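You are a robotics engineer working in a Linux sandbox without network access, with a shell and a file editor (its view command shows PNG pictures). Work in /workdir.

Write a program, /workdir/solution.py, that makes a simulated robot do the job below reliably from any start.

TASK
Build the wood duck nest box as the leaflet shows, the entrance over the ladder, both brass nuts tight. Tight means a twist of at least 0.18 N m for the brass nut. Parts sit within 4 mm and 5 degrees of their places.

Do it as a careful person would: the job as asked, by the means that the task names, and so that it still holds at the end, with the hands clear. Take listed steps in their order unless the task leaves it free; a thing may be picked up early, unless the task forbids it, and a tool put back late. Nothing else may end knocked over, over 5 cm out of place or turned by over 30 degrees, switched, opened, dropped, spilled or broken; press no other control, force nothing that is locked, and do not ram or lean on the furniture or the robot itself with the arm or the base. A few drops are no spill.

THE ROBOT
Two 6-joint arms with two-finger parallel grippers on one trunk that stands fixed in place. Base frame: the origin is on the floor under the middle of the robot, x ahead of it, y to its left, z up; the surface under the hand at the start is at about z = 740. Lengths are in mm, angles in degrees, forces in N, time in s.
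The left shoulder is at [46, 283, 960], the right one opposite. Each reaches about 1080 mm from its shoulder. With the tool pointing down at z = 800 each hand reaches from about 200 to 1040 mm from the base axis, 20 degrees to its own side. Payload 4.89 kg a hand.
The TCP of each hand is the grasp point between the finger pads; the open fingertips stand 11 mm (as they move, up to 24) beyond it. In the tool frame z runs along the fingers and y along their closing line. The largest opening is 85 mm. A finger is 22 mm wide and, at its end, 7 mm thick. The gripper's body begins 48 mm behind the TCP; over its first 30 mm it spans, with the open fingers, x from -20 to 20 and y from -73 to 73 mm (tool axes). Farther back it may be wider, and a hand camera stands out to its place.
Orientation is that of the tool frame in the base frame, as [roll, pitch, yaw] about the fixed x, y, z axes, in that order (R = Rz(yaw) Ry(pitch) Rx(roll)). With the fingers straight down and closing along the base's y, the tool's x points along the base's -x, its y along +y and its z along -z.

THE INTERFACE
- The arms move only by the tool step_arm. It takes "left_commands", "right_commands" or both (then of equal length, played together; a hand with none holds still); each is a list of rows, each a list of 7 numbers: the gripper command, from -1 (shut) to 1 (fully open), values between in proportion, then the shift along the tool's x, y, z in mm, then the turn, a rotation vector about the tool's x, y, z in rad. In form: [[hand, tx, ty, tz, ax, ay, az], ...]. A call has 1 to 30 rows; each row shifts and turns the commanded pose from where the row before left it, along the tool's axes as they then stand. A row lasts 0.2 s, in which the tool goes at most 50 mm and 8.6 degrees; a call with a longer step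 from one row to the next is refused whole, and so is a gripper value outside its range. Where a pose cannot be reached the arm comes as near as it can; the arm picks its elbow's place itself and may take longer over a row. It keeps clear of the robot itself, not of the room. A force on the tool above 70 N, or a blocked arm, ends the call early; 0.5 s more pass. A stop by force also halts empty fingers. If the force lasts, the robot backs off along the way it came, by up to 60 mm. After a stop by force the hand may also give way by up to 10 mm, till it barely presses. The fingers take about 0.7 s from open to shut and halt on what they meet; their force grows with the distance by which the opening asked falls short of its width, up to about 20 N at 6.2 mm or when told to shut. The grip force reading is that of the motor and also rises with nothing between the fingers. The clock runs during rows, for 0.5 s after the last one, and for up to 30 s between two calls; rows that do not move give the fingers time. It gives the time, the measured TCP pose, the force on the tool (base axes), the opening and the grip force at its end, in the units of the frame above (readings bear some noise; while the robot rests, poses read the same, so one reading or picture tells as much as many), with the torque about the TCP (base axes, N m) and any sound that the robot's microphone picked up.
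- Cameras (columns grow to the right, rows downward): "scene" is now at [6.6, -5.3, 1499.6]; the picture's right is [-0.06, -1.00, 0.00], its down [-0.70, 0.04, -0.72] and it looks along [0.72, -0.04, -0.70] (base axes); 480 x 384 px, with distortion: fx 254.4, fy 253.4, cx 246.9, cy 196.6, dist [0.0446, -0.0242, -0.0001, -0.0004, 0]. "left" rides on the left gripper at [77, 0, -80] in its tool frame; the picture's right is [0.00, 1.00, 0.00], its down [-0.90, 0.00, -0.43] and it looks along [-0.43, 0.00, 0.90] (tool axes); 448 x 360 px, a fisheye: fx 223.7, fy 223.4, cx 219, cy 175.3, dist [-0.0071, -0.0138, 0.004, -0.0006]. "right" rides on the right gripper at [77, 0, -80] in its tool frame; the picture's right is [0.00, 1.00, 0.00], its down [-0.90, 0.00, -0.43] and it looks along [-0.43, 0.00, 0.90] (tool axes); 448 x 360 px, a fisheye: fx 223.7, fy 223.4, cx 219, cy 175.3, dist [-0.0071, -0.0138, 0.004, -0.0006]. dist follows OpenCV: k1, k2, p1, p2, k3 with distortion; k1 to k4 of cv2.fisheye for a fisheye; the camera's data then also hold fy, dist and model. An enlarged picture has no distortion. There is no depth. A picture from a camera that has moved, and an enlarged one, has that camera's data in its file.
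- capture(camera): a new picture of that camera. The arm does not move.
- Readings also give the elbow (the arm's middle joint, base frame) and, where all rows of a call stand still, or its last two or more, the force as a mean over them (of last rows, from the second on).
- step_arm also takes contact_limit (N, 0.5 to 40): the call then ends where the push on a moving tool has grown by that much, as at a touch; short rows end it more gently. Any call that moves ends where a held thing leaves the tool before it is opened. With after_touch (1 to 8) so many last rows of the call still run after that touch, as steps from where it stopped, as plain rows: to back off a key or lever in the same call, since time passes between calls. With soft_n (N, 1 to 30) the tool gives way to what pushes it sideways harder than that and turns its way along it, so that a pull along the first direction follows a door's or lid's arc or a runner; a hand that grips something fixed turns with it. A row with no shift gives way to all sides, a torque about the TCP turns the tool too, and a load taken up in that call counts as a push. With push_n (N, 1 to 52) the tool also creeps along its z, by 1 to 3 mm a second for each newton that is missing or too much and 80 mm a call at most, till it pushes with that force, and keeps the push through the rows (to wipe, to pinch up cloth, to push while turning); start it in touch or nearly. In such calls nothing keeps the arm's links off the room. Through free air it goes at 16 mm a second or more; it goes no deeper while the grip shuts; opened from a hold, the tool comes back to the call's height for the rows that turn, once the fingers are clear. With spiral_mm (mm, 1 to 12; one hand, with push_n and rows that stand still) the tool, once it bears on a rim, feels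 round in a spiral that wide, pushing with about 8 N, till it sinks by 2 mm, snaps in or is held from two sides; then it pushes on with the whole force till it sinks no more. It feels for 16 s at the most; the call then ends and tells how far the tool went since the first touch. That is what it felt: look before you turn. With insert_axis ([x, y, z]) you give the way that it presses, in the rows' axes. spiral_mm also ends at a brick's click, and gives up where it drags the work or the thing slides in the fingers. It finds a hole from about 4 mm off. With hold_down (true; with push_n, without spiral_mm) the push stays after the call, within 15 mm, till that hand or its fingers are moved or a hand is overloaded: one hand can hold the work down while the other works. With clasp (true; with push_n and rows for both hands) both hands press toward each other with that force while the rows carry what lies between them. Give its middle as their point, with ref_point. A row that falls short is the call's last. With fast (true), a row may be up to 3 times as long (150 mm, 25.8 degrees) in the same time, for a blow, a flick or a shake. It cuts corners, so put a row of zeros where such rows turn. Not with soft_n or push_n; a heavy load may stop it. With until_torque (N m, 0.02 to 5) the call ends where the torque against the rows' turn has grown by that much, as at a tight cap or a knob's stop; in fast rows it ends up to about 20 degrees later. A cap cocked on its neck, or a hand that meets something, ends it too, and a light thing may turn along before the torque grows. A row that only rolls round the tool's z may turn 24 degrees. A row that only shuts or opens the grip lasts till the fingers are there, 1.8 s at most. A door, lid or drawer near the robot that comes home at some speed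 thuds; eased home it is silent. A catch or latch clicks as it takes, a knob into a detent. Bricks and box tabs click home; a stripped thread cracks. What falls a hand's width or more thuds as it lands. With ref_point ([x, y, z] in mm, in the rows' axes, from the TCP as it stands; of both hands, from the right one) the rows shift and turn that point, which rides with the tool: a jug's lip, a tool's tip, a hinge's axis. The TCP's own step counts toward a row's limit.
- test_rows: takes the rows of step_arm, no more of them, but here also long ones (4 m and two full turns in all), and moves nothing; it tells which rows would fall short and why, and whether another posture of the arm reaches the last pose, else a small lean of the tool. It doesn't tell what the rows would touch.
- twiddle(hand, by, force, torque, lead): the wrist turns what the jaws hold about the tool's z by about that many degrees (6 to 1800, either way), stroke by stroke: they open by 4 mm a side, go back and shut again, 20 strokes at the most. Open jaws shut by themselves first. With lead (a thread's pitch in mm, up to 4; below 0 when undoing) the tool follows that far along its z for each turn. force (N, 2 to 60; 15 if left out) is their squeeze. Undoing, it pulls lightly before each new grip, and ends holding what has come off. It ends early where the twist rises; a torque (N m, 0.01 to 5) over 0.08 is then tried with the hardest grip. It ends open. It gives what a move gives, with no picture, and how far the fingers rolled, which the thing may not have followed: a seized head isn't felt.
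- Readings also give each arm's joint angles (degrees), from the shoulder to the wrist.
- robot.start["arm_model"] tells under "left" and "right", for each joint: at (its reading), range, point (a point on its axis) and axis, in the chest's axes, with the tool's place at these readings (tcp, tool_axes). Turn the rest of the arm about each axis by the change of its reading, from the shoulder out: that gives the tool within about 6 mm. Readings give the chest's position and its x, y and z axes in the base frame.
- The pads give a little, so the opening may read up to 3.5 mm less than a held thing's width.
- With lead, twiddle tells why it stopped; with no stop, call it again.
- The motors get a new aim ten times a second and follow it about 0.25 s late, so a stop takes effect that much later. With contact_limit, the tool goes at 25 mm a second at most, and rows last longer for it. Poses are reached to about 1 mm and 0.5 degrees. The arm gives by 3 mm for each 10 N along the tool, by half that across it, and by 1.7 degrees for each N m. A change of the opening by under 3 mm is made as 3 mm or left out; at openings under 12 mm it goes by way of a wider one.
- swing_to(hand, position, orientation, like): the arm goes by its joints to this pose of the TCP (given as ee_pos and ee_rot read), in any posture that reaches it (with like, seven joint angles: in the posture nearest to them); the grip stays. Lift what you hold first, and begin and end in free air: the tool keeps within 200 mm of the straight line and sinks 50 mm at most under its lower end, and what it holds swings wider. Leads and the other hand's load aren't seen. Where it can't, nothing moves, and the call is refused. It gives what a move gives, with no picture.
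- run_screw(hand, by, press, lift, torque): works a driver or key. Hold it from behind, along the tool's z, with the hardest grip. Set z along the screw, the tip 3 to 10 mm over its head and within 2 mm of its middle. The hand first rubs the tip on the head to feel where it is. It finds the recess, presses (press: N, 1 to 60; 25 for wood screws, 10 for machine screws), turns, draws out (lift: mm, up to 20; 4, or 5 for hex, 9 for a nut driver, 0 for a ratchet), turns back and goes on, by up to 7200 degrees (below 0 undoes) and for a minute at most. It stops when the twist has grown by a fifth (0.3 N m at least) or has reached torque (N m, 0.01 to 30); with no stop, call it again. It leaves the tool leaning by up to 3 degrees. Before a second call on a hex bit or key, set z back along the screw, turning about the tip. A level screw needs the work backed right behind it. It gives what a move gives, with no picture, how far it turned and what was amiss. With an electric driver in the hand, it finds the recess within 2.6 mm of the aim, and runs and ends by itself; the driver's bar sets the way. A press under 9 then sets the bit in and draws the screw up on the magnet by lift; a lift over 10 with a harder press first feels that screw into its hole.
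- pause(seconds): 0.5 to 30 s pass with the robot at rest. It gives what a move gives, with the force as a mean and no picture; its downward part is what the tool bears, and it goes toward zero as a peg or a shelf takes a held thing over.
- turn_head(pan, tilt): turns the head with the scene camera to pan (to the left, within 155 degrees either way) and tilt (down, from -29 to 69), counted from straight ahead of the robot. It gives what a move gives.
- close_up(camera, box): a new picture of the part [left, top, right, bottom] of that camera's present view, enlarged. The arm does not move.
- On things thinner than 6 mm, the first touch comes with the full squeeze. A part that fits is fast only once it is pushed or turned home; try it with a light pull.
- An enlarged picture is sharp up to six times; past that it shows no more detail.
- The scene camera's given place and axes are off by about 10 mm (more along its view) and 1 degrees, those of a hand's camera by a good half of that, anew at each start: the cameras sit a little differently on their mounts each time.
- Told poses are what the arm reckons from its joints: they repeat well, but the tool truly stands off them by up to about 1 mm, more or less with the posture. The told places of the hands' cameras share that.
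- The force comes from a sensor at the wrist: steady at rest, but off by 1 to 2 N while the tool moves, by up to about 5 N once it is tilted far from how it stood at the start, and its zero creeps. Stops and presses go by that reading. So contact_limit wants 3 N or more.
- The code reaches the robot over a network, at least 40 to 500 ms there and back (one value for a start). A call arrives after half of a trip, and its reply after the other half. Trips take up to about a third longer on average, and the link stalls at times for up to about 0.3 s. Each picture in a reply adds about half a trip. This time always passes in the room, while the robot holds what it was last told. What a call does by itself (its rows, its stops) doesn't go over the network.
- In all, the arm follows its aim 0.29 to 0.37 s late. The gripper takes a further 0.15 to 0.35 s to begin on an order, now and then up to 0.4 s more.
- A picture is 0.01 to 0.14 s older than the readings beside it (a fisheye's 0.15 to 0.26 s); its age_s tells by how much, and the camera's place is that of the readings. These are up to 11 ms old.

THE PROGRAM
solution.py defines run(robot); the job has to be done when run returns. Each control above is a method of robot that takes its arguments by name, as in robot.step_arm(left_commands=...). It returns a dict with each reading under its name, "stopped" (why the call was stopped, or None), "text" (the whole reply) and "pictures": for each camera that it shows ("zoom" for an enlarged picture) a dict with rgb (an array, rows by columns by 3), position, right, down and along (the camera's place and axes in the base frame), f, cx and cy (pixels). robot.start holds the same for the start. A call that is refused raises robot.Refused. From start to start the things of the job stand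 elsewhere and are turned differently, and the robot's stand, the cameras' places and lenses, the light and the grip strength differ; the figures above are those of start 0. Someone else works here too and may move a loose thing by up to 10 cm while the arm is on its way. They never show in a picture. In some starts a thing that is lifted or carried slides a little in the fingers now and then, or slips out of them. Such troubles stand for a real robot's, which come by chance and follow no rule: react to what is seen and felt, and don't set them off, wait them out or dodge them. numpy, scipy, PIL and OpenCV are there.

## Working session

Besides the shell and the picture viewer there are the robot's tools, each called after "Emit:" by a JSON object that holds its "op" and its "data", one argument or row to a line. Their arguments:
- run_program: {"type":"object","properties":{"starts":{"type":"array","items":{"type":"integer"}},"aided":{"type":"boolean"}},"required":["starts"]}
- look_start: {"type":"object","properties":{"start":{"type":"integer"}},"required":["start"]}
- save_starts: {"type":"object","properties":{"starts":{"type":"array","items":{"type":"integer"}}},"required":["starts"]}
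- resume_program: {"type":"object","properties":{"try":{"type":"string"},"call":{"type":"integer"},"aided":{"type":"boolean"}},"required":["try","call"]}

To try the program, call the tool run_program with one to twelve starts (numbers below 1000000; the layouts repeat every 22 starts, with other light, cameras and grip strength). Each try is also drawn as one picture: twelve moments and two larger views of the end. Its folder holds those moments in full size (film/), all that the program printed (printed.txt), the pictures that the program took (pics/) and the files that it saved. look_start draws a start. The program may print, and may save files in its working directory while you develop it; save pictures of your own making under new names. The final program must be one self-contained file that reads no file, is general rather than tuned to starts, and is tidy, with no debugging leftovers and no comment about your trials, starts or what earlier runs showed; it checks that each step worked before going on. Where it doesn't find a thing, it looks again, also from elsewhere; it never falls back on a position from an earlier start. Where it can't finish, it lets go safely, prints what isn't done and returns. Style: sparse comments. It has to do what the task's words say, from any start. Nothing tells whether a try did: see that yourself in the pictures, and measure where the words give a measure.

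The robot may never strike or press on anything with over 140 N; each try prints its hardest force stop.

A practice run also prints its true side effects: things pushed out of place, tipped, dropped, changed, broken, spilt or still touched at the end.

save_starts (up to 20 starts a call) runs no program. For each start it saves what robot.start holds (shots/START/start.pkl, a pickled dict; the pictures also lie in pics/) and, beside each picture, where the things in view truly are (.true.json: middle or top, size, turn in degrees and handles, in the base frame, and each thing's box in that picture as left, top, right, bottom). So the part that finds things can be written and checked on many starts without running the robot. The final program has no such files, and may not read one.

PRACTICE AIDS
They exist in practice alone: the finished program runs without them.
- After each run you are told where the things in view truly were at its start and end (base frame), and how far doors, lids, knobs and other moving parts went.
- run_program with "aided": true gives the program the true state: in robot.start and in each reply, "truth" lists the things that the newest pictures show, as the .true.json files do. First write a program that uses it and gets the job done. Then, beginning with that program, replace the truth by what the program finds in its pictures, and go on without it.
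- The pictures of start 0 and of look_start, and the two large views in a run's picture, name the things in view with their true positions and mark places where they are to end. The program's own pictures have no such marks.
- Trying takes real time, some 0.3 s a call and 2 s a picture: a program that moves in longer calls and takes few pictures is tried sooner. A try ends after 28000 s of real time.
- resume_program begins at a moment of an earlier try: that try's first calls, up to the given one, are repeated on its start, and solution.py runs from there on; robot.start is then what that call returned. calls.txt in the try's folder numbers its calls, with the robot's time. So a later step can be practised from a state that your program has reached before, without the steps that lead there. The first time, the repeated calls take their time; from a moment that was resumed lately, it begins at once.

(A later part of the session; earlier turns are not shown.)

```bash
cd /workdir; ls; ls src dev runs | head -120; wc -l src/*.py
```

```text
dev
pics
runs
shots
solution.py
src
src_bak_0340
start0
dev:
base.py
build.sh
dbg.py
digest.sh
fitlog.py
found.pkl
hook.py
lib.py
logs.py
mk.py
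mont.py
mounts.pkl
rec.py
sub.py
t_bias.py
t_cal.py
t_d2.py
t_dbg.py
t_dims.py
t_fall.py
t_find.py
t_kin.py
t_many.py
t_plan.py
t_rack.py
t_seek.py
t_step.py
t_survey.py
t_tab.py
t_tone.py
t_view.py
v
x.py
x_look.py
x_lost.py

runs:
002_start0
003_start0
004_start0
005_start0
006_start0
006_start2
006_start4
007_start1
007_start10
007_start12
007_start13
007_start14
007_start15
007_start16
007_start17
007_start18
007_start5
007_start7
007_start9
008_start0
009_start0
010_start0
011_start0
012_start5
013_start0
013_start14
013_start5
013_start7
014_start0
014_start14
014_start5
014_start7
015_start0
015_start3
015_start6
015_start8
016_start6
017_start23
017_start24
017_start26
017_start27
017_start29
017_start31
017_start32
017_start34
017_start35
017_start36
017_start37
017_start38
018_start44
018_start45
018_start46
018_start47
018_start48
018_start49
018_start50
018_start51
018_start52
018_start53
018_start54
018_start55

src:
a_geometry.py
b_shapes.py
c_vision.py
d_finding.py
d_seek.py
e_arms.py
f_rig.py
g_grips.py
h_bench.py
i_job.py
   95 src/a_geometry.py
  176 src/b_shapes.py
  267 src/c_vision.py
  154 src/d_finding.py
  156 src/d_seek.py
  146 src/e_arms.py
  175 src/f_rig.py
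   86 src/g_grips.py
  285 src/h_bench.py
  458 src/i_job.py
 1998 total
```

```bash
cd /workdir; cat src/i_job.py
```

```text
# ---------------------------------------------------------------- the job

TIGHT = 0.3  # N m
LEAD_IN = 5.0  # height over the batten at which a nut meets the thread


def either_way(place):
    return [place, place @ rot("z", 180)]


class Job(Bench):
    """The box's axes are the floor's: the ladder and the entrance are on its +y side."""

    def __init__(self, robot):
        super().__init__(robot)
        self.box, self.nearer, self.nuts, self.studs = None, None, {}, {}

    def steps(self):
        yield "finding the parts", self.begin
        yield "the ladder", self.ladder
        yield "bringing the floor within reach", lambda: self.slide(self.site())
        yield "standing the ladder upright", self.plumb
        yield "bringing the roof within reach", self.gather
        for layer in range(3):
            for hand in ("left", "right"):
                name = "front" if hand == "left" else "back"
                yield f"{name} wall {layer + 1}", functools.partial(self.wall, hand, layer)
            for hand in ("right", "left"):
                yield f"a side wall {layer + 1}", functools.partial(self.side_wall, hand, layer)
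        for hand in HANDS:
            yield f"the {hand} top board", functools.partial(self.top_board, hand)
        for side in (1, -1):
            yield "a roof half", functools.partial(self.roof, side)
        yield "the batten", self.batten
        for hand in ("right", "left"):
            yield f"the {hand} nut", functools.partial(self.nut, hand)

    # -- making room

    def begin(self):
        self.survey()
        self.box, = self.parts(FLOOR)
        self.nearer = HANDS[int(self.lane[1, 3] < 0)]
        self.nuts = dict(zip(HANDS, sorted(self.parts(NUT), key=lambda nut: -nut.pose[1, 3])))

    def put_aside(self, hand):
        """Takes a nut out of the lane, to lie beyond the rack on the side of the arm that will screw it on."""
        nut, y = self.nuts[hand], self.lane[1, 3]
        stud = apply(self.site(), (0, SIDE[hand] * WALL, 0))

        def plan():
            for side in np.copysign(1, stud[1]) * np.array([1, -1]):
                bounds = sorted(y + side * d for d in (520, 640))
                spots = self.free_spots(nut, NUT.half, (self.area[0] + 50, 900, *bounds), [0], 8)[:4]
                goals = [spot @ rot("z", yaw) for spot in spots for yaw in (0, 90, 180, 270)]
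                chosen = goals and self.plan(nut, NUT_GRIPS, goals)
                if chosen:
                    return chosen
            return None

        def attempt():
            if abs(nut.pose[1, 3] - y) < 250:
                chosen = self.with_room(plan) if nut.level else self.bring_near(nut, plan)
                self.take(nut, chosen)
                self.set_down(chosen.hand, chosen.goal)

        try:
            self.persist(nut, attempt)
        except Unseen as why:
            print(f"{why}: it may show once the racks are empty")
            self.things.remove(nut)

    def with_room(self, plan):
        """Gives the plan; where there is none, first slides the floor to where there is one."""
        chosen, start = plan(), self.box.pose
        if chosen:
            return chosen
        poses = [self.lane @ flat(x, y, 0, yaw) for x in (120, 160, 200, 240) for y in (0, -30, 30)
                 for yaw in (0, 90, -90, 180)]
        for pose in sorted(poses, key=lambda p: np.dot(apart(start, p), (1, 2))):
            self.box.pose = pose
            chosen = plan()
            self.box.pose = start
            if chosen and self.slideway(pose) is not None:
                self.slide(pose)
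                break
        chosen = plan()
        if chosen is None:
            raise Failed("no grip is within reach")
        return chosen

    def slideway(self, goal):
        """Poses by which the floor can slide to the goal, or None."""
        start = self.box.pose
        turn = wrap(yaw_of(goal) - yaw_of(start))
        yaws = yaw_of(start) + np.linspace(0, turn, 2 + int(abs(turn) / 6))
        spots = apply(self.lane, grid((-80, 330, -100, 101), 0, 10))
        poses = np.array([rot("z", yaw) for yaw in yaws]) + np.zeros(spots.shape[:2] + (1, 1, 1))
        poses[..., :3, 3] = spots[:, :, None]
        obstacles = self.obstacles([self.box, self.table])
        free = np.array([Boxes.of(solid(125, 125, 0, 74), row.reshape(-1, 4, 4)).distance(obstacles) for row in poses])
        free = free.reshape(poses.shape[:3])
        cells, poses, free = np.argwhere(free > 3), poses[free > 3], free[free > 3]
        tree = cKDTree(cells)
        graph = tree.sparse_distance_matrix(tree, 1.8, output_type="coo_matrix")
        graph.data *= 1 + (14 / free[graph.col]) ** 2
        first, last = (int((np.linalg.norm(poses[:, :2, 3] - M[:2, 3], axis=1) + 15 * np.abs(cells[:, 2] - k)).argmin())
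                       for M, k in ((start, 0), (goal, len(yaws) - 1)))
        nodes = shortest(graph, first, last)
        if nodes is None or apart(poses[first], start)[0] > 25 or apart(poses[last], goal)[0] > 25:
            return None
        way = np.r_[[[*start[:3, 3], yaws[0]]], np.c_[poses[nodes, :3, 3], yaws[cells[nodes, 2]]], [[*goal[:3, 3], yaws[-1]]]]
        for _ in range(3):
            way[1:-1] = (way[:-2] + way[1:-1] + way[2:]) / 3
        return np.array([flat(*pose) for pose in way])

    def haul(self, path):
        """The grip that takes the floor furthest along the path, and the poses that it covers."""
        own, obstacles = Boxes.of(self.box.shape, np.eye(4)), self.obstacles([self.box, self.table])
        options, opening = [], FLOOR_GRIPS.opening
        for hand in HANDS:
            costs = FLOOR_GRIPS.costs + self.access(hand, path[0] @ FLOOR_GRIPS.poses, HOVER, opening, obstacles)
            for grip, cost in zip(FLOOR_GRIPS.poses[costs < np.inf], costs[costs < np.inf]):
                tools = path @ grip
                room = np.minimum(*(self.arms[hand].joints(shift(z=z) @ tools)[1] for z in (0, HOVER)))
                options.append((np.r_[room > 5, False].argmin() - 1.5 * cost, hand, grip, cost, room))
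        best, merit = None, -np.inf
        for hope, hand, grip, cost, room in sorted(options, key=lambda option: -option[0]):
            if hope <= merit:
                break
            bulk = self.bulk(hand, path @ grip, opening)
            count = np.r_[(room > 5) & (bulk.distance(obstacles) > 8) & (bulk.within(path).distance(own) > 6), False].argmin()
            if count > 1 and count - 1.5 * cost > merit:
                best, merit = Plan(hand, FLOOR_GRIPS, grip, path[:count]), count - 1.5 * cost
        return best

    def slide(self, goal):
        def attempt():
            path = self.slideway(goal)
            plan = None if path is None else self.haul(path)
            if plan is None:
                raise Failed("the floor can't be slid into place")
            self.take(self.box, plan)
            stopped = self.play(plan.hand, paced(plan.goal @ self.held[plan.hand][1], 14, 4), rest=1)
            self.put_down(plan.hand)
            if stopped:
                raise Missing("the floor was held up")
            self.confirm(plan.hand, self.box)

        for _ in range(8):
            distance, angle = apart(self.box.pose, goal)
            if distance < 7 and angle < 3:
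                return
            self.persist(self.box, attempt)
        raise Failed("the floor does not follow the hand")

    def site(self):
        y = self.lane[1, 3]
        return flat(self.area[0] + 115, y - np.clip(0.4 * y, 0, 36), TABLE, 0)

    def bring_near(self, body, plan):
        """Gives the plan; where there is none, first lays or stands the body where there is one."""
        for _ in range(6):
            chosen = plan()
            if chosen:
                return chosen
            standing = functools.partial(self.relay, body, either_side_up(body.kind), plan, 60)
            relay = standing()
            if not relay and body.kind.colour in ("cedar", "brass"):
                relay = self.relay(body, tipped(body.kind), standing, 8)
            if relay:
                self.take(body, relay)
                self.set_down(relay.hand, relay.goal)
            else:
                self.draw(body)
        raise Failed(f"the {body.name} can't be brought to its place")

    def relay(self, body, attitudes, plan, most):
        """A way to put the body down at a place from which the plan works, or None."""
        start, goals, tried = body.pose, self.places(body, attitudes), set()
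        if body.kind is NUT:
            goals += [self.box.pose @ flat(-105, 0, RIDGE + 12, yaw) for yaw in range(0, 360, 60)]
        options = [option for grips in HOLDS[body.name] for option in self.plans(body, grips, goals, most=24)]
        for _, relay in sorted(options, key=lambda option: option[0] + apart(option[1].goal, self.lane)[0] / 150):
            spot = (*relay.goal[:2, 3].round(), round(yaw_of(relay.goal)) % (body.kind.period or 1))
            if spot in tried or len(tried) >= most:
                continue
            tried.add(spot)
            body.pose = relay.goal
            body.face_up()
            works, body.pose = plan(), start
            if works and self.route(relay.hand, raised(start @ relay.grip, HOVER), shift(z=35) @ relay.goal @ relay.grip,
                                    relay.grips.width, (body, relay.grip), self.obstacles([body])):
                return relay
        return None

    def ease(self, body, obstacles):
        """The cost of getting hold of the body, or at least of pressing on it."""
        return min((grips.costs + self.access(hand, body.pose @ grips.poses, HOVER, grips.opening, obstacles)).min(initial=np.inf)
                   for hand in HANDS for grips in HOLDS[body.name] + [presses(body)])

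    def gather(self):
        """Draws out the parts that the finished box would put out of reach."""
        boards = [board for rack in self.racks.values() for board in rack.boards]
        tower = Boxes.of(solid(125, 125, 0, RIDGE + STUD), self.box.pose)

        def attempt(body):
            for _ in range(3):
                later = Boxes.join([self.obstacles([body, self.table] + boards), tower])
                if self.ease(body, later) < np.inf or self.ease(body, self.obstacles([body, self.table])) == np.inf:
                    return
                self.draw(body, later)

        for part in self.parts(ROOF) + self.parts(BATTEN):
            self.persist(part, functools.partial(attempt, part))

    def draw(self, body, later=None):
        """Presses on a flat part and draws it to where it is easier to get at, now or among the later obstacles."""
        obstacles, touches, best = self.obstacles([body, self.table]), presses(body), (np.inf,)
        tools = body.pose @ touches.poses
        first = {hand: touches.costs + self.access(hand, tools, 30, touches.opening, obstacles) for hand in HANDS}
        for x, y in itertools.product(range(0, -161, -40), range(-200, 201, 50)):
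            way = between(np.eye(4), shift(x, y), 8)
            free = Boxes.of(body.shape, way @ body.pose).distance(obstacles)
            if math.hypot(x, y) < 30 or free.min() < min(free[0] - 0.5, 12) or free[-1] < 12:
                continue
            after = min(self.ease(body.at(way[-1] @ body.pose), later or obstacles), 40) + (math.hypot(x, y) + x) / 80
            for hand in HANDS:
                total = after + first[hand] + np.max(
                    [self.access(hand, M @ tools, 30, touches.opening, obstacles) for M in way[2::2]], axis=0)
                if total.min(initial=np.inf) < best[0]:
                    best = total.min(), hand, touches.poses[total.argmin()], way[-1]
        if best[0] == np.inf:
            raise Failed(f"the {body.name} is out of reach")
        _, hand, touch, move = best
        self.call_up(hand)
        self.go(hand, shift(z=30) @ body.pose @ touch, touches.opening)
        self.confirm(hand, body)
        self.line(hand, shift(z=-6) @ body.pose @ touch, 10, contact_limit=5)
        self.press(hand, 8)
        self.line(hand, move @ self.tool(hand), 6, push_n=8, insert_axis=self.downward(hand))
        body.pose = move @ body.pose
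        self.line(hand, shift(z=30) @ self.tool(hand), 20)
        self.line(hand, shift(z=30) @ body.pose @ touch, 20, rest=1)
        self.confirm(hand, body)

    # -- building

    def downward(self, hand):
        return [float(v) for v in -self.tool(hand)[2, :3]]

    def press(self, hand, force, **options):
        return self.play(hand, [self.tool(hand)], rest=3, push_n=force, insert_axis=self.downward(hand), **options)

    def sight(self, view):
        """Where the box shows in the view; its known place follows while it is bare, or if it has been moved."""
        others = [b for b in self.things if b is not self.box]
        for extent in (0, 104):
            shown = self.box.at(self.box.pose)
            if extent:
                sweep(view, shown, others, x=steps(extent, 4), y=steps(extent, 4), yaw=steps(4, 2))
            share, count = fit([view], {shown: [2, 2, 0, 0, 0, 0.7]}, others, reach=4)[shown]
            moved = np.dot(apart(shown.pose, self.box.pose), (1, 2)) > 4.5
            if share > 0.6 and count > 150 and moved or share > 0.5 and self.box.shape is FLOOR.shape:
                self.box.pose = shown.pose
            if share > 0.45 or count < 150:
                return shown.pose if apart(shown.pose, self.box.pose)[0] < 3 else self.box.pose
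        return self.box.pose

    def seat(self, hand, goal, entry, spiral):
        """Lowers the held part from the height where it enters; tells whether it went home."""
        body, grip = self.held[hand]
        self.line(hand, shift(z=entry + 6) @ goal @ grip, 10, rest=1)
        self.line(hand, shift(z=-5) @ goal @ grip, 10, contact_limit=6)
        home = goal[2, 3] + min(6, entry / 2)
        if body.pose[2, 3] > home:
            self.press(hand, 8, spiral_mm=spiral)
        elif body.pose[2, 3] > goal[2, 3] + 2.5:
            self.press(hand, 8)
        if body.pose[2, 3] > home:
            return False
        body.pose = shift(z=goal[2, 3] - body.pose[2, 3]) @ body.pose
        self.held[hand] = body, inv(body.pose) @ self.tool(hand)
        return True

    def fit_in(self, hand, place, entry, lift, aside):
        """Carries the held part beside its place, measures both and lowers it home."""
        body = self.held[hand][0]
        for trust, spiral in ((1 if body.kind is NUT else 0.5, 4), (1, 6), (0, 8), (0.5, 10)):
            known, over = self.box.pose, shift(*aside) @ self.box.pose @ place
            self.go(hand, over @ self.held[hand][1], by=[raised(self.tool(hand), lift)])
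            shown = self.sight(self.measure(hand))
            goal = between(self.box.pose, shown, [trust])[0] @ place
            if apart(known, self.box.pose)[0] < 12 and self.seat(hand, goal, entry, spiral):
                return
            lift = max(over[2, 3] - body.pose[2, 3], 0)
        raise Failed(f"the {body.name} does not go home")

    def offset(self, body, places):
        """The place that the body sits in and how it lies off it (box axes), or None."""
        pose = inv(self.box.pose) @ body.pose
        place = min(places, key=lambda p: apart(p, pose)[1])
        middle = apply(place, body.centre)
        off = pose @ inv(place)
        moved = apply(off, middle) - middle
        if np.linalg.norm(moved) > (9 if body.kind is LADDER else 3.5) or apart(place, pose)[1] > 5:
            return None
        return place, shift(*middle) @ flat(*moved[:2], 0, yaw_of(off)) @ shift(*-middle)

    def install(self, body, grips, places, entry, lift=HOVER, aside=(0, 0)):
        """Makes the body part of the box, in one of the places (box axes); gives how it lies off that."""
        def plan():
            return self.plan(body, grips, [self.box.pose @ p for p in places], lift, max(entry + 15, HOVER))

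        def attempt():
            if self.offset(body, places):
                return
            chosen = self.with_room(plan) if body.kind is LADDER and body.level else self.bring_near(body, plan)
            hand, place = chosen.hand, inv(self.box.pose) @ chosen.goal
            self.take(body, chosen)
            self.fit_in(hand, place, entry, lift, (*aside, entry + 15))
            self.release(hand)
            spread = [1.5, 1.5, 0.7, 0.5, 0.3, 0.5]
            share = fit([self.look(hand, WHOLE)], {body: spread}, self.things, reach=4)[body][0]
            if share < 0.55 or not self.offset(body, places):
                raise Missing(f"the {body.name} is not seen in its place")

        self.persist(body, attempt)
        place, off = self.offset(body, places)
        self.things.remove(body)
        self.box.shape += body.shape.at(place if body.kind is LADDER else off @ place)
        return off

    def ladder(self):
        for hand in sorted(HANDS, key=lambda h: abs(self.nuts[h].pose[1, 3] - self.lane[1, 3])):
            self.put_aside(hand)
        self.install(self.parts(LADDER)[0], LADDER_GRIPS, [place @ ON_END for place in either_way(FOOT)], 25)

    def plumb(self):
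        """The ladder can come to rest leaning in its socket; a pinch across its top rights it."""
        plan = self.plan(self.box, PLUMB_GRIPS, [self.box.pose])
        if plan is None:
            raise Failed("the ladder's top is out of reach")
        hand, self.ajar[plan.hand] = plan.hand, PLUMB_GRIPS.opening
        self.call_up(hand)
        self.go(hand, shift(z=HOVER) @ self.box.pose @ plan.grip, PLUMB_GRIPS.opening)
        for _ in range(4):
            view, floor = self.look(hand, WHOLE), Body.of(FLOOR, self.box.pose)
            ladder = Body("ladder", STANDING, floor.pose @ FOOT)
            sweep(view, ladder, [floor], roll=steps(5, 0.5))
            found = fit([view], {ladder: [1, 1, 0, 2, 0.3, 0.5], floor: [2, 2, 0, 0, 0, 1]}, reach=3)
            if found[floor][0] > 0.6:
                self.box.pose = between(self.box.pose, floor.pose, [0.5])[0]
            middle = apply(inv(floor.pose @ FOOT) @ ladder.pose, 100 * UP)
            if found[ladder][0] > 0.5 and abs(middle[1]) < 2.2:
                return
            if not self.line(hand, floor.pose @ plan.grip, 10, rest=1, contact_limit=4):
                self.grip(hand, 0)
            self.release(hand)
        raise Failed("the ladder does not stand upright")

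    def next_board(self, hand, kind):
        return next(b for b in self.racks[hand].boards if b in self.things and b.kind is kind)

    def wall(self, hand, layer):
        board = self.next_board(hand, ENTRANCE if (hand, layer) == ("left", 2) else BOARD)
        place = shift(0, SIDE[hand] * WALL, PLATE + layer * HEIGHT)
        self.install(board, WALL_GRIPS, either_way(place), 55, HEIGHT + 15, (0, 18 * SIDE[hand]))

    def side_wall(self, hand, layer):
        place = flat(WALL if hand == self.nearer else -WALL, 0, PLATE + (layer + 0.5) * HEIGHT, 90)
        self.install(self.next_board(hand, BOARD), WALL_GRIPS, either_way(place), 55, HEIGHT + 15, (-18, 0))

    def top_board(self, hand):
        board, place = self.next_board(hand, TOP_BOARD), shift(0, SIDE[hand] * WALL, PLATE + 3 * HEIGHT)
        off = self.install(board, TOP_GRIPS, either_way(place), 55, 70, (0, 18 * SIDE[hand]))
        self.studs[hand] = (off @ place)[:2, 3]

    def onto_pegs(self, body, grips, place, entry, aside=(0, 0)):
        """Installs a part where the top boards truly stand, and learns from it where their studs are."""
        front, back = self.studs["left"], self.studs["right"]
        crown = flat(*(front + back) / 2, 0, math.degrees(math.atan2(back[0] - front[0], front[1] - back[1])))
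        off = self.install(body, grips, either_way(crown @ place), entry, HOVER, aside)
        for hand in HANDS:
            self.studs[hand] = (self.studs[hand] + (off @ crown @ shift(y=SIDE[hand] * WALL))[:2, 3]) / 2

    def roof(self, side):
        half = max(self.parts(ROOF), key=lambda roof: SIDE[self.nearer] * roof.pose[1, 3])
        self.onto_pegs(half, ROOF_GRIPS, flat(side * DOWEL, 0, RIDGE, 90), 18, (10 * side, 0))

    def batten(self):
        self.onto_pegs(self.parts(BATTEN)[0], BATTEN_GRIPS, flat(0, 0, RIDGE + 12, 90), 25)

    def nut(self, side):
        nut, thread = self.nuts[side], shift(*self.studs[side], RIDGE + 24 + LEAD_IN)
        if nut not in self.things:
            self.things.append(self.search(nut, nut.pose))

        def plan():
            return self.plan(nut, UPRIGHT_GRIPS, [self.box.pose @ thread @ rot("z", a) for a in range(0, 360, 60)], drop=16)

        def attempt():
            chosen = self.bring_near(nut, plan)
            hand, place, tool = chosen.hand, inv(self.box.pose) @ chosen.goal, chosen.goal @ chosen.grip
            inward = unit((self.arms[hand].base - tool[:3, 3]) * (1, 1, 0))
            self.take(nut, chosen)
            self.fit_in(hand, place, 8, HOVER, 8 * inward - 26 * tool[:3, 0] + 20 * UP)
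            self.tighten(hand, chosen.grip)

        self.persist(nut, attempt)
        self.things.remove(nut)
        self.box.shape += nut.shape.at(shift(z=-LEAD_IN) @ thread)

    def tighten(self, hand, grip):
        """Takes a fresh grip on the nut that sits on its stud, and runs it down."""
        nut, self.held[hand] = self.held[hand][0], None
        self.grip(hand, self.ajar[hand])
        self.line(hand, levelled(nut.pose, nut.pose[2, 3]) @ grip, 10, rest=1, contact_limit=4)
        turned, tight = 0, False
        for _ in range(6):
            tight = "torque asked" in str(self.call("twiddle", hand=hand, by=1800, lead=1, torque=TIGHT))
            turned += self.state.get("fingers rolled", 0)
            if tight or self.gap(hand) < 10:
                break
        cocked = tight and turned < 720
        if cocked:
            self.call("twiddle", hand=hand, by=-turned - 180, lead=-1)
        self.release(hand, shift(z=22) @ self.tool(hand))
        if cocked or not tight:
            raise Missing("the nut did not run down its thread")

    def clear_hands(self):
        for hand in HANDS:
            with contextlib.suppress(Failed):
                if self.held[hand]:
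                    self.put_down(hand)
            with contextlib.suppress(Failed):
                if self.held[hand]:
                    self.line(hand, shift(z=TABLE - self.tool(hand)[2, 3]) @ self.tool(hand), 10, contact_limit=4)
                    self.release(hand)
            with contextlib.suppress(Failed):
                self.park(hand)


def run(robot):
    job = Job(robot)
    to_do = list(job.steps())
    try:
        while to_do:
            to_do[0][1]()
            to_do.pop(0)
    except Failed as why:
        print(f"Stopped: {why}. Not done: {', '.join(name for name, _ in to_do)}.")
    else:
        print("The nest box is built and both nuts are tight.")
    job.clear_hands()
```

```bash
cd /workdir; cat src/h_bench.py src/g_grips.py
```

```text
# ---------------------------------------------------------------- the workbench

class Missing(Failed):
    """The part is not where it was seen."""


class GiveUp(Failed):
    """Trying again is of no use."""


class Unseen(GiveUp):
    """The part shows nowhere."""


class Bench(Rig):
    """Finds, picks up and puts down the things on the table."""

    def __init__(self, robot):
        super().__init__(robot)
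        self.lane, self.area, self.racks, self.ajar = None, None, {}, {}

    def parts(self, kind):
        return [b for b in self.things if b.kind is kind]

    def park(self, hand):
        home = shift(480, 620 * SIDE[hand], 1130) @ DOWN
        if apart(self.tool(hand), home)[0] > 10:
            self.go(hand, home)

    def call_up(self, hand):
        self.park(HANDS[hand == "left"])

    # -- looking round

    def survey(self):
        self.things = [Body("kit", solid(400, 900, 0, 170), shift(950, 0, TABLE))]
        for hand in HANDS:
            self.park(hand)
        scene = self.look("scene")
        racks = Body("racks", together(full_rack(s).at(shift(y=s * RACK_SIDE)) for s in (1, -1)), shift(740, 0, TABLE))
        sweep(scene, racks, x=steps(120, 4), y=steps(260, 4), yaw=steps(1.5, 1.5))
        sweep(scene, racks, x=steps(48, 4), y=steps(48, 4), z=steps(32, 8), yaw=steps(3, 1))
        fit([scene], {racks: [10, 10, 10, 1, 1, 1]})
        self.lane = shift(*racks.pose[:2, 3], TABLE)
        views = []
        for hand in HANDS:
            views += self.survey_rack(hand)
        racks.pose = self.lane = shift(*np.mean([self.racks[h].pose[:3, 3] for h in HANDS], axis=0))
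        x, y = self.lane[:2, 3]
        zooms = [self.look_at("scene", apply(self.lane, rectangle(250, 230, 40).edges[:, 0] + (60, side, 0)))
                 for side in (0, 400, -400)]
        if calibrate(zooms, racks, [0.3, 0.3, 0, 0, 0, 0]):
            views += zooms
        learn_grey(zooms, (x - 140, x + 460, y - 600, y + 600))
        hand = HANDS[int(y < 0)]
        self.go(hand, flat(x - 10, y, 1100, -90 * SIDE[hand]) @ DOWN)
        views.append(self.look(hand, WIDE))
        self.things = [b for h in HANDS for b in [self.racks[h]] + self.racks[h].boards]
        self.area = x - 180, x + 510, y - 660, y + 660
        for kind in (FLOOR, ROOF, ROOF, BATTEN, LADDER, NUT, NUT):
            self.things.append(find(views, self.area, kind, self.things)
                               or self.search(Body.of(kind, self.lane), self.lane))
        self.area = find_table([scene], (x - 340, x + 760, y - 850, y + 850), self.things)
        leaflet = find_leaflet([scene], (x + 160, x + 700, *self.area[2:]), self.things)
        self.things += [leaflet] if leaflet else []

    def survey_rack(self, hand):
        """Measures a rack with that hand's camera, and the camera's mount with it."""
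        side, views = SIDE[hand], []
        stations = ((-40, 260, 390, -90, 0, 0), (20, 335, 310, 0, 10, 10), (-20, 470, 390, 85, 0, 0))
        for back in (0, 45):
            for x, y, z, yaw, tilt, margin in stations:
                self.go(hand, self.lane @ flat(x - back, side * y, z + back, side * yaw) @ rot("y", tilt) @ DOWN)
                views.append(self.look(hand, [99 + margin, 20, 339 - margin, 220]))
            rack = self.racks[hand] = Body("rack", full_rack(side), self.lane @ shift(y=side * RACK_SIDE))
            if calibrate(views, rack, [20, 20, 0, 0, 0, 1]):
                break
        else:
            raise Failed(f"the {hand} rack was not found")
        self.park(hand)
        x, y = self.lane[:2, 3]
        learn_grey(views, (x - 140, x + 460, y - 600, y + 600))
        kinds = [ENTRANCE if hand == "left" else BOARD] + [BOARD] * 5 + [TOP_BOARD]
        rack.shape, rack.boards = RACK, [Body.of(kind, rack.pose @ slot(side, k)) for k, kind in enumerate(kinds)]
        return views

    def viewpoint(self, spot, used):
        """A hand and a pose from which its camera sees the spot, away from the places used; or None."""
        ray = unit(CAMERA[:3, :3] @ (0, -0.3, 1))
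        turns = [rot("z", yaw) @ rot("y", tilt) @ DOWN for yaw in range(0, 360, 30) for tilt in (0, 15, 35, -20, -45)]
        tools = np.array([shift(*spot) @ turn @ shift(*(-CAMERA[:3, 3] - away * ray))
                          for turn in turns for away in (380, 290)])
        eyes = (tools @ CAMERA)[:, :3, 3]
        worse = (sum((np.linalg.norm(eyes - eye, axis=1) < 150) * 10.0 for eye in used) - eyes[:, 2] / 50
                 + (first_hit(eyes, spot - eyes, self.things) < 0.75) * 12.0)
        costs = {hand: self.access(hand, tools, 0, 85, self.obstacles(), 25) + worse for hand in HANDS}
        hand = min(HANDS, key=lambda h: costs[h].min() + (apart(self.tool(h), shift(*spot))[0]) / 300)
        return (hand, tools[costs[hand].argmin()]) if np.isfinite(costs[hand].min()) else None

    def look_round(self, spot, used, closely=False):
        views = []
        for _ in range(3):
            chosen = self.viewpoint(spot, used)
            if chosen:
                hand, pose = chosen
                used.append((pose @ CAMERA)[:3, 3])
                self.call_up(hand)
                with contextlib.suppress(NoWay):
                    self.go(hand, pose)
                    views.append(self.look_at(hand, spot + 35 * FRAME) if closely else self.look(hand, WIDE))
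        return views

    def search(self, body, around):
        """Looks for the body in one place after another, beginning where it is expected."""
        others = [b for b in self.things if b is not body]
        near, far, right, left = self.area
        spots = [(x, y) for x in (near + 150, near + 430) for y in np.linspace(right + 150, left - 150, 4)]
        spots.sort(key=lambda spot: np.linalg.norm(spot - around[:2, 3]))
        used = []
        for x, y in [around[:2, 3]] * 2 + spots:
            ground = 2000 - min(first_hit(np.array([x, y, 2000]), -UP[None], others)[0], 2000 - TABLE)
            spot = np.array([x, y, ground + 20])
            views = self.look_round(spot, used)
            found = views and seek(views, body, others, self.area, spot)
            if found and body.kind is NUT:
                spot = apply(body.pose, body.centre)
                views = self.look_round(spot, [], closely=True)
                found = views and seek(views, body, others, self.area, spot)
            if found:
                return body
        raise Unseen(f"the {body.name} was not found")

    # -- choosing a grip

    def access(self, hand, tools, rise, gap, obstacles, margin=2.5):
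        """The cost of working at these tool poses and rising from them; inf where the arm can't."""
        way = np.array([raised(tools, z) for z in np.linspace(0, rise, 1 + math.ceil(rise / 30))]
                       + [tools @ shift(z=-min(rise, HOVER))])
        room = self.arms[hand].joints(way)[1].min(0)
        cost, ok = np.full(len(tools), np.inf), (room > 5) & (tools[:, 2, 2] < -0.25)
        if ok.any():
            free = self.clearance(hand, way[:, ok].reshape(-1, 4, 4), gap, obstacles).reshape(len(way), -1).min(0)
            bulk, fingers = self.bulk(hand, tools[ok], gap), len(fingers_shape(gap).poses)
            height = (bulk.centre - bulk.extent())[..., 2] - TABLE
            free = np.minimum(free, height[:, :-fingers].min(1) - 5) * (height.min(1) > 0)
            cost[ok] = np.where(free > margin, 12 / room[ok] + 12 / np.maximum(free, 1), np.inf)
        return cost + 2.5 * (1 + tools[:, 2, 2]) + 12 * np.maximum(tools[:, 2, 2] + 0.7, 0)

    def plans(self, body, grips, goals, lift=HOVER, drop=HOVER, most=None):
        """For each goal that the body can be carried to, the cost and the best plan."""
        obstacles, goals = self.obstacles([body, self.table]), np.array(goals)
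        best = [(np.inf, None)] * len(goals)
        for hand in HANDS:
            costs = grips.costs + self.access(hand, body.pose @ grips.poses, lift, grips.opening, obstacles)
            usable = np.argsort(costs)[:np.isfinite(costs).sum()]
            usable = usable[::math.ceil(len(usable) / most) or 1] if most else usable
            if len(usable):
                tools = (goals[:, None] @ grips.poses[usable]).reshape(-1, 4, 4)
                total = costs[usable] + self.access(hand, tools, drop, grips.opening, obstacles).reshape(len(goals), -1)
                for k, row in enumerate(total):
                    if row.min() < best[k][0]:
                        best[k] = row.min(), Plan(hand, grips, grips.poses[usable[row.argmin()]], goals[k])
        return [option for option in best if option[1]]

    def plan(self, body, grips, goals, lift=HOVER, drop=HOVER):
        """The best way to carry the body to one of the goals, or None."""
        return min(self.plans(body, grips, goals, lift, drop), key=lambda option: option[0], default=(0, None))[1]

    def free_spots(self, body, half, area, yaws, cell):
        """Poses on the table at which such an outline lies well clear of all but the body, the roomiest first."""
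        near, far, right, left = self.area
        poses = np.array([flat(*p, yaw) for p in grid(area, TABLE, cell).reshape(-1, 3) for yaw in yaws])
        room = Boxes.of(solid(*np.add(half, 12), 0, 100), poses)
        low, high = (room.centre - room.extent())[:, 0], (room.centre + room.extent())[:, 0]
        free = np.min([room.distance(self.obstacles([body, self.table])), low[:, 0] - near, far - high[:, 0],
                       low[:, 1] - right, left - high[:, 1]], axis=0)
        return [poses[k] for k in np.argsort(-free.round(-1), kind="stable") if free[k] > 3]

    def places(self, body, attitudes):
        """Free places on the near part of the table for the body in these attitudes, with its turns."""
        half = np.abs(apply(attitudes[0], body.shape.edges)).max((0, 1))[:2]
        spots = self.free_spots(body, half, (self.area[0], 1000, *self.area[2:]), range(0, body.kind.period or 30, 30), 40)
        return [spot @ rot("z", turn) @ attitude for spot in spots[::len(spots) // 150 + 1]
                for turn in range(0, 360, body.kind.period or 90) for attitude in attitudes]

    # -- handling

    def confirm(self, hand, body):
        """Measures the body from where the hand stands."""
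        view, start = self.look_at(hand, apply(body.pose, body.shape.edges.reshape(-1, 3))), body.pose
        spread = [3, 3, 0, 0, 0, 1.5 * (body.kind is not NUT)] if body.level else [1, 1, 1, 0.5, 0.5, 0.5]
        share, count = fit([view], {body: spread}, self.things, reach=4)[body]
        if share < (0.36 if body.kind is FLOOR else 0.55) or count < 12:
            body.pose = start
            raise Missing(f"the {body.name} is not where it was")

    def take(self, body, plan):
        hand, grips = plan.hand, plan.grips
        self.call_up(hand)
        self.go(hand, raised(body.pose @ plan.grip, HOVER), grips.opening)
        self.confirm(hand, body)
        target = body.pose @ plan.grip
        self.line(hand, raised(target, HOVER - 22), 15)
        self.line(hand, target, 10, rest=1, contact_limit=6)
        if self.tool(hand)[2, 3] > target[2, 3] + 3 or abs(self.grip(hand, 0) - grips.width + 1) > 3.5:
            self.grip(hand, grips.opening)
            self.line(hand, raised(self.tool(hand), HOVER))
            raise Missing(f"the {hand} hand missed the {body.name}")
        grip = inv(body.pose) @ self.tool(hand)
        grip[:3, 3] += grip[:3, 1] * ((plan.grip[:3, 3] - grip[:3, 3]) @ grip[:3, 1])
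        self.held[hand], self.ajar[hand] = (body, grip), grips.opening

    def measure(self, hand):
        """Measures how the part lies in the fingers, where it may have slid or turned; gives the view."""
        (body, grip), view, tool = self.held[hand], self.look(hand, WHOLE), self.tool(hand)
        others, merit = [b for b in self.things if b is not body], 0.3
        held = Body(body.name, body.shape.at(inv(grip)), tool)
        slid = dict(x=steps(14, 2), z=steps(18, 2), pitch=steps(12, 2))
        swung = dict(roll=steps(14, 2), pitch=steps(36, 3), yaw=steps(14, 2))
        for ranges in ({}, slid, swung):
            held.pose = tool
            if ranges:
                sweep(view, held, others, **ranges)
            share = fit([view], {held: [2, 0.7, 2, 0.6, 2, 0.6]}, others, reach=4)[held][0]
            if share > merit:
                body.pose, merit = held.pose @ inv(grip), share + 0.08
            if share > (0.6 if body.kind is NUT else 0.75):
                break
        self.held[hand] = body, inv(body.pose) @ tool
        return view

    def release(self, hand, away=None):
        self.held[hand] = None
        self.grip(hand, self.ajar[hand])
        self.line(hand, self.tool(hand) @ shift(z=-HOVER) if away is None else away, 20, rest=1)

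    def set_down(self, hand, goal):
        """Stands or lays the held part at the goal."""
        body = self.held[hand][0]
        unsure = body.kind.colour == "cedar"
        self.line(hand, raised(self.tool(hand), HOVER), 15, rest=1)
        if unsure:
            self.measure(hand)
        self.go(hand, shift(z=35) @ goal @ self.held[hand][1])
        if unsure:
            self.measure(hand)
            self.line(hand, shift(z=15) @ goal @ self.held[hand][1], 10, rest=1)
        self.line(hand, shift(z=-2) @ goal @ self.held[hand][1], 10, contact_limit=4)
        self.release(hand, raised(self.tool(hand), HOVER))
        body.pose = goal
        body.face_up()
        self.confirm(hand, body)

    def put_down(self, hand):
        """Gets rid of what the hand holds, on a free place of the table."""
        body, grip = self.held[hand]
        if body.kind is FLOOR:
            body.pose = levelled(body.pose, TABLE)
            return self.release(hand)
        goals = np.array(self.places(body, either_side_up(body.kind))).reshape(-1, 4, 4)
        costs = self.access(hand, goals @ grip, HOVER, self.ajar[hand], self.obstacles([body, self.table]))
        if not np.isfinite(costs).any():
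            raise Failed(f"there is no room to put the {body.name} down")
        return self.set_down(hand, goals[costs.argmin()])

    def persist(self, body, action):
        """Does the action; after a mishap frees the hands, finds the body anew and begins again."""
        for _ in range(8):
            rest, mishap = body.pose, None
            try:
                for hand in HANDS:
                    if self.held[hand]:
                        self.put_down(hand)
                return action()
            except GiveUp:
                raise
            except Failed as trouble:
                print(f"{trouble}: trying again")
                mishap = trouble
            if not any(self.held.values()):
                around, body.pose = body.pose, rest if isinstance(mishap, Lost) else body.pose
                self.search(body, around)
        raise GiveUp(f"the {body.name} could not be handled")


# ---------------------------------------------------------------- ways to hold the parts

# poses: the tool's, in the part's axes; width: the part's, between the pads; opening: that of the approach
Grips = collections.namedtuple("Grips", "poses costs width opening")
Plan = collections.namedtuple("Plan", "hand grips grip goal")
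HOVER = 55.0


def raised(tools, distance):
    """Tool poses drawn up in the plane of the pads."""
    closing, out = tools[..., :3, 1], tools.copy()
    out[..., :3, 3] += distance * unit(UP - closing[..., 2:] * closing)
    return out


def in_sight(grip, marks):
    x, _, z = apply(inv(grip), marks).T
    return ((x > 22) & (x - 77 < 0.29 * (z + 80))).any()


def pinches(shape, width, opening, lowest, spots, tilts, yaws=(0, 180), marks=None, axes=(np.eye(4),), scale=45):
    """Grips at the spots along x of the axes, with the fingertips down to lowest; best with a mark in sight."""
    poses, costs = [], []
    for base, x, yaw, tilt in itertools.product(axes, spots, yaws, tilts):
        lean = math.radians(tilt)
        pose = (base @ flat(x, 0, lowest + 6 * math.cos(lean) + 11 * abs(math.sin(lean)), yaw) @ rot("y", tilt) @ DOWN
                @ shift(z=6 - fingertip(width)))
        poses.append(pose)
        costs.append((x / scale) ** 2 + (marks is not None and not in_sight(pose, marks)) * 2.0)
    poses = np.array(poses)
    free = Boxes.of(fingers_shape(opening) + HAND_BODY, poses).distance(Boxes.of(shape, np.eye(4))) > 1
    return Grips(poses[free], np.array(costs)[free], width, opening)


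def presses(body, gap=60):
    """Ways to set both fingertips on a part that lies flat."""
    height = apply(body.pose, body.shape.edges)[..., 2].max() - TABLE
    top, rim = (12, 42) if body.kind is ROOF else (height, 0)
    lying, poses, costs = inv(body.pose) @ levelled(body.pose @ shift(*body.centre), TABLE + top), [], []
    if height < 35 and body.kind is not NUT:
        for side, x, tilt in itertools.product((0, 180), steps(body.kind.half[0] - 50, 30), (20, 28, 36, 44)):
            poses.append(lying @ rot("z", side) @ flat(x, -rim, 11 * math.sin(math.radians(tilt)), 90)
                         @ rot("y", -tilt) @ DOWN @ shift(z=-fingertip(gap)))
            costs.append(10 + abs(x) / 45 + abs(tilt - 28) / 16)
    return Grips(np.reshape(poses, (-1, 4, 4)), np.array(costs), 0, gap)


def both_ends(x, z):
    return [(-x, 0, z), (x, 0, z)]


def ends_up(z):
    return [shift(z=z) @ rot("y", turn) for turn in (90, -90)]


WALL_GRIPS = pinches(BOARD.shape, THICK, 30, HEIGHT - 29, steps(66, 11), steps(42, 7), marks=both_ends(106, HEIGHT))
TOP_GRIPS = pinches(TOP_BOARD.shape, THICK, 30, 35, steps(45, 3), steps(42, 7), marks=both_ends(106, 55))
LADDER_GRIPS = pinches(LADDER.shape, 50, 66, 2.5, steps(75, 15), steps(60, 5), marks=[(-100, 0, 9)])
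PLUMB_GRIPS = pinches(STANDING.at(FOOT), 18, 64, 176, [0], steps(30, 10), axes=[FOOT])
ROOF_GRIPS = pinches(ROOF.shape, 20, 38, 14.5, steps(40, 10), steps(42, 7), marks=both_ends(WALL + 6, 12))
BATTEN_GRIPS = pinches(BATTEN.shape, 44, 60, 2, steps(40, 10), steps(35, 7), marks=both_ends(WALL + 6, 12))
NUT_GRIPS = pinches(NUT.shape, 28, 42, 2, [0], steps(50, 5), range(0, 360, 15))
UPRIGHT_GRIPS = pinches(NUT.shape, 28, 46, 2, [0], [0], range(0, 360, 15))
FLOOR_GRIPS = pinches(FLOOR.shape, THICK, 34, 22, steps(60, 20), steps(45, 15),
                      axes=[flat(x, 0, PLATE, 90) for x in (-WALL, WALL)])

# For parts that have fallen: a board by a corner tab, its stud or an end, a nut from below.
ASKEW = [side * tilt for side in (1, -1) for tilt in (35, 45, 55, 65, 78, 90)]
TAB = LENGTH / 2 - WALL - NOTCH
TAB_GRIPS = pinches(BOARD.shape, TAB, 24, HEIGHT - 23, steps(7, 3.5), ASKEW, scale=7, axes=[
    flip @ flat(side * (LENGTH - TAB) / 2, 0, 0, 90) for side in (1, -1) for flip in either_side_up(BOARD)])
STUD_GRIPS = pinches(TOP_BOARD.shape, 6, 22, 60, steps(7, 3.5), ASKEW, scale=7, axes=[rot("z", 90)])
END_GRIPS = pinches(BOARD.shape, THICK, 30, 88, steps(15, 15), ASKEW, axes=ends_up(HEIGHT / 2))
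TOP_END_GRIPS = pinches(TOP_BOARD.shape, THICK, 30, 92, steps(10, 10), ASKEW, axes=ends_up(40))
BOSS_GRIPS = pinches(NUT.shape, 28, 42, 1.5, [0], steps(50, 10), range(0, 360, 15), axes=[shift(z=15) @ rot("x", 180)])
HOLDS = {
    BOARD.name: [WALL_GRIPS, TAB_GRIPS, END_GRIPS],
    ENTRANCE.name: [WALL_GRIPS, TAB_GRIPS, END_GRIPS],
    TOP_BOARD.name: [TOP_GRIPS, STUD_GRIPS, TOP_END_GRIPS],
    LADDER.name: [LADDER_GRIPS],
    ROOF.name: [ROOF_GRIPS],
    BATTEN.name: [BATTEN_GRIPS],
    NUT.name: [NUT_GRIPS, BOSS_GRIPS],
}
```

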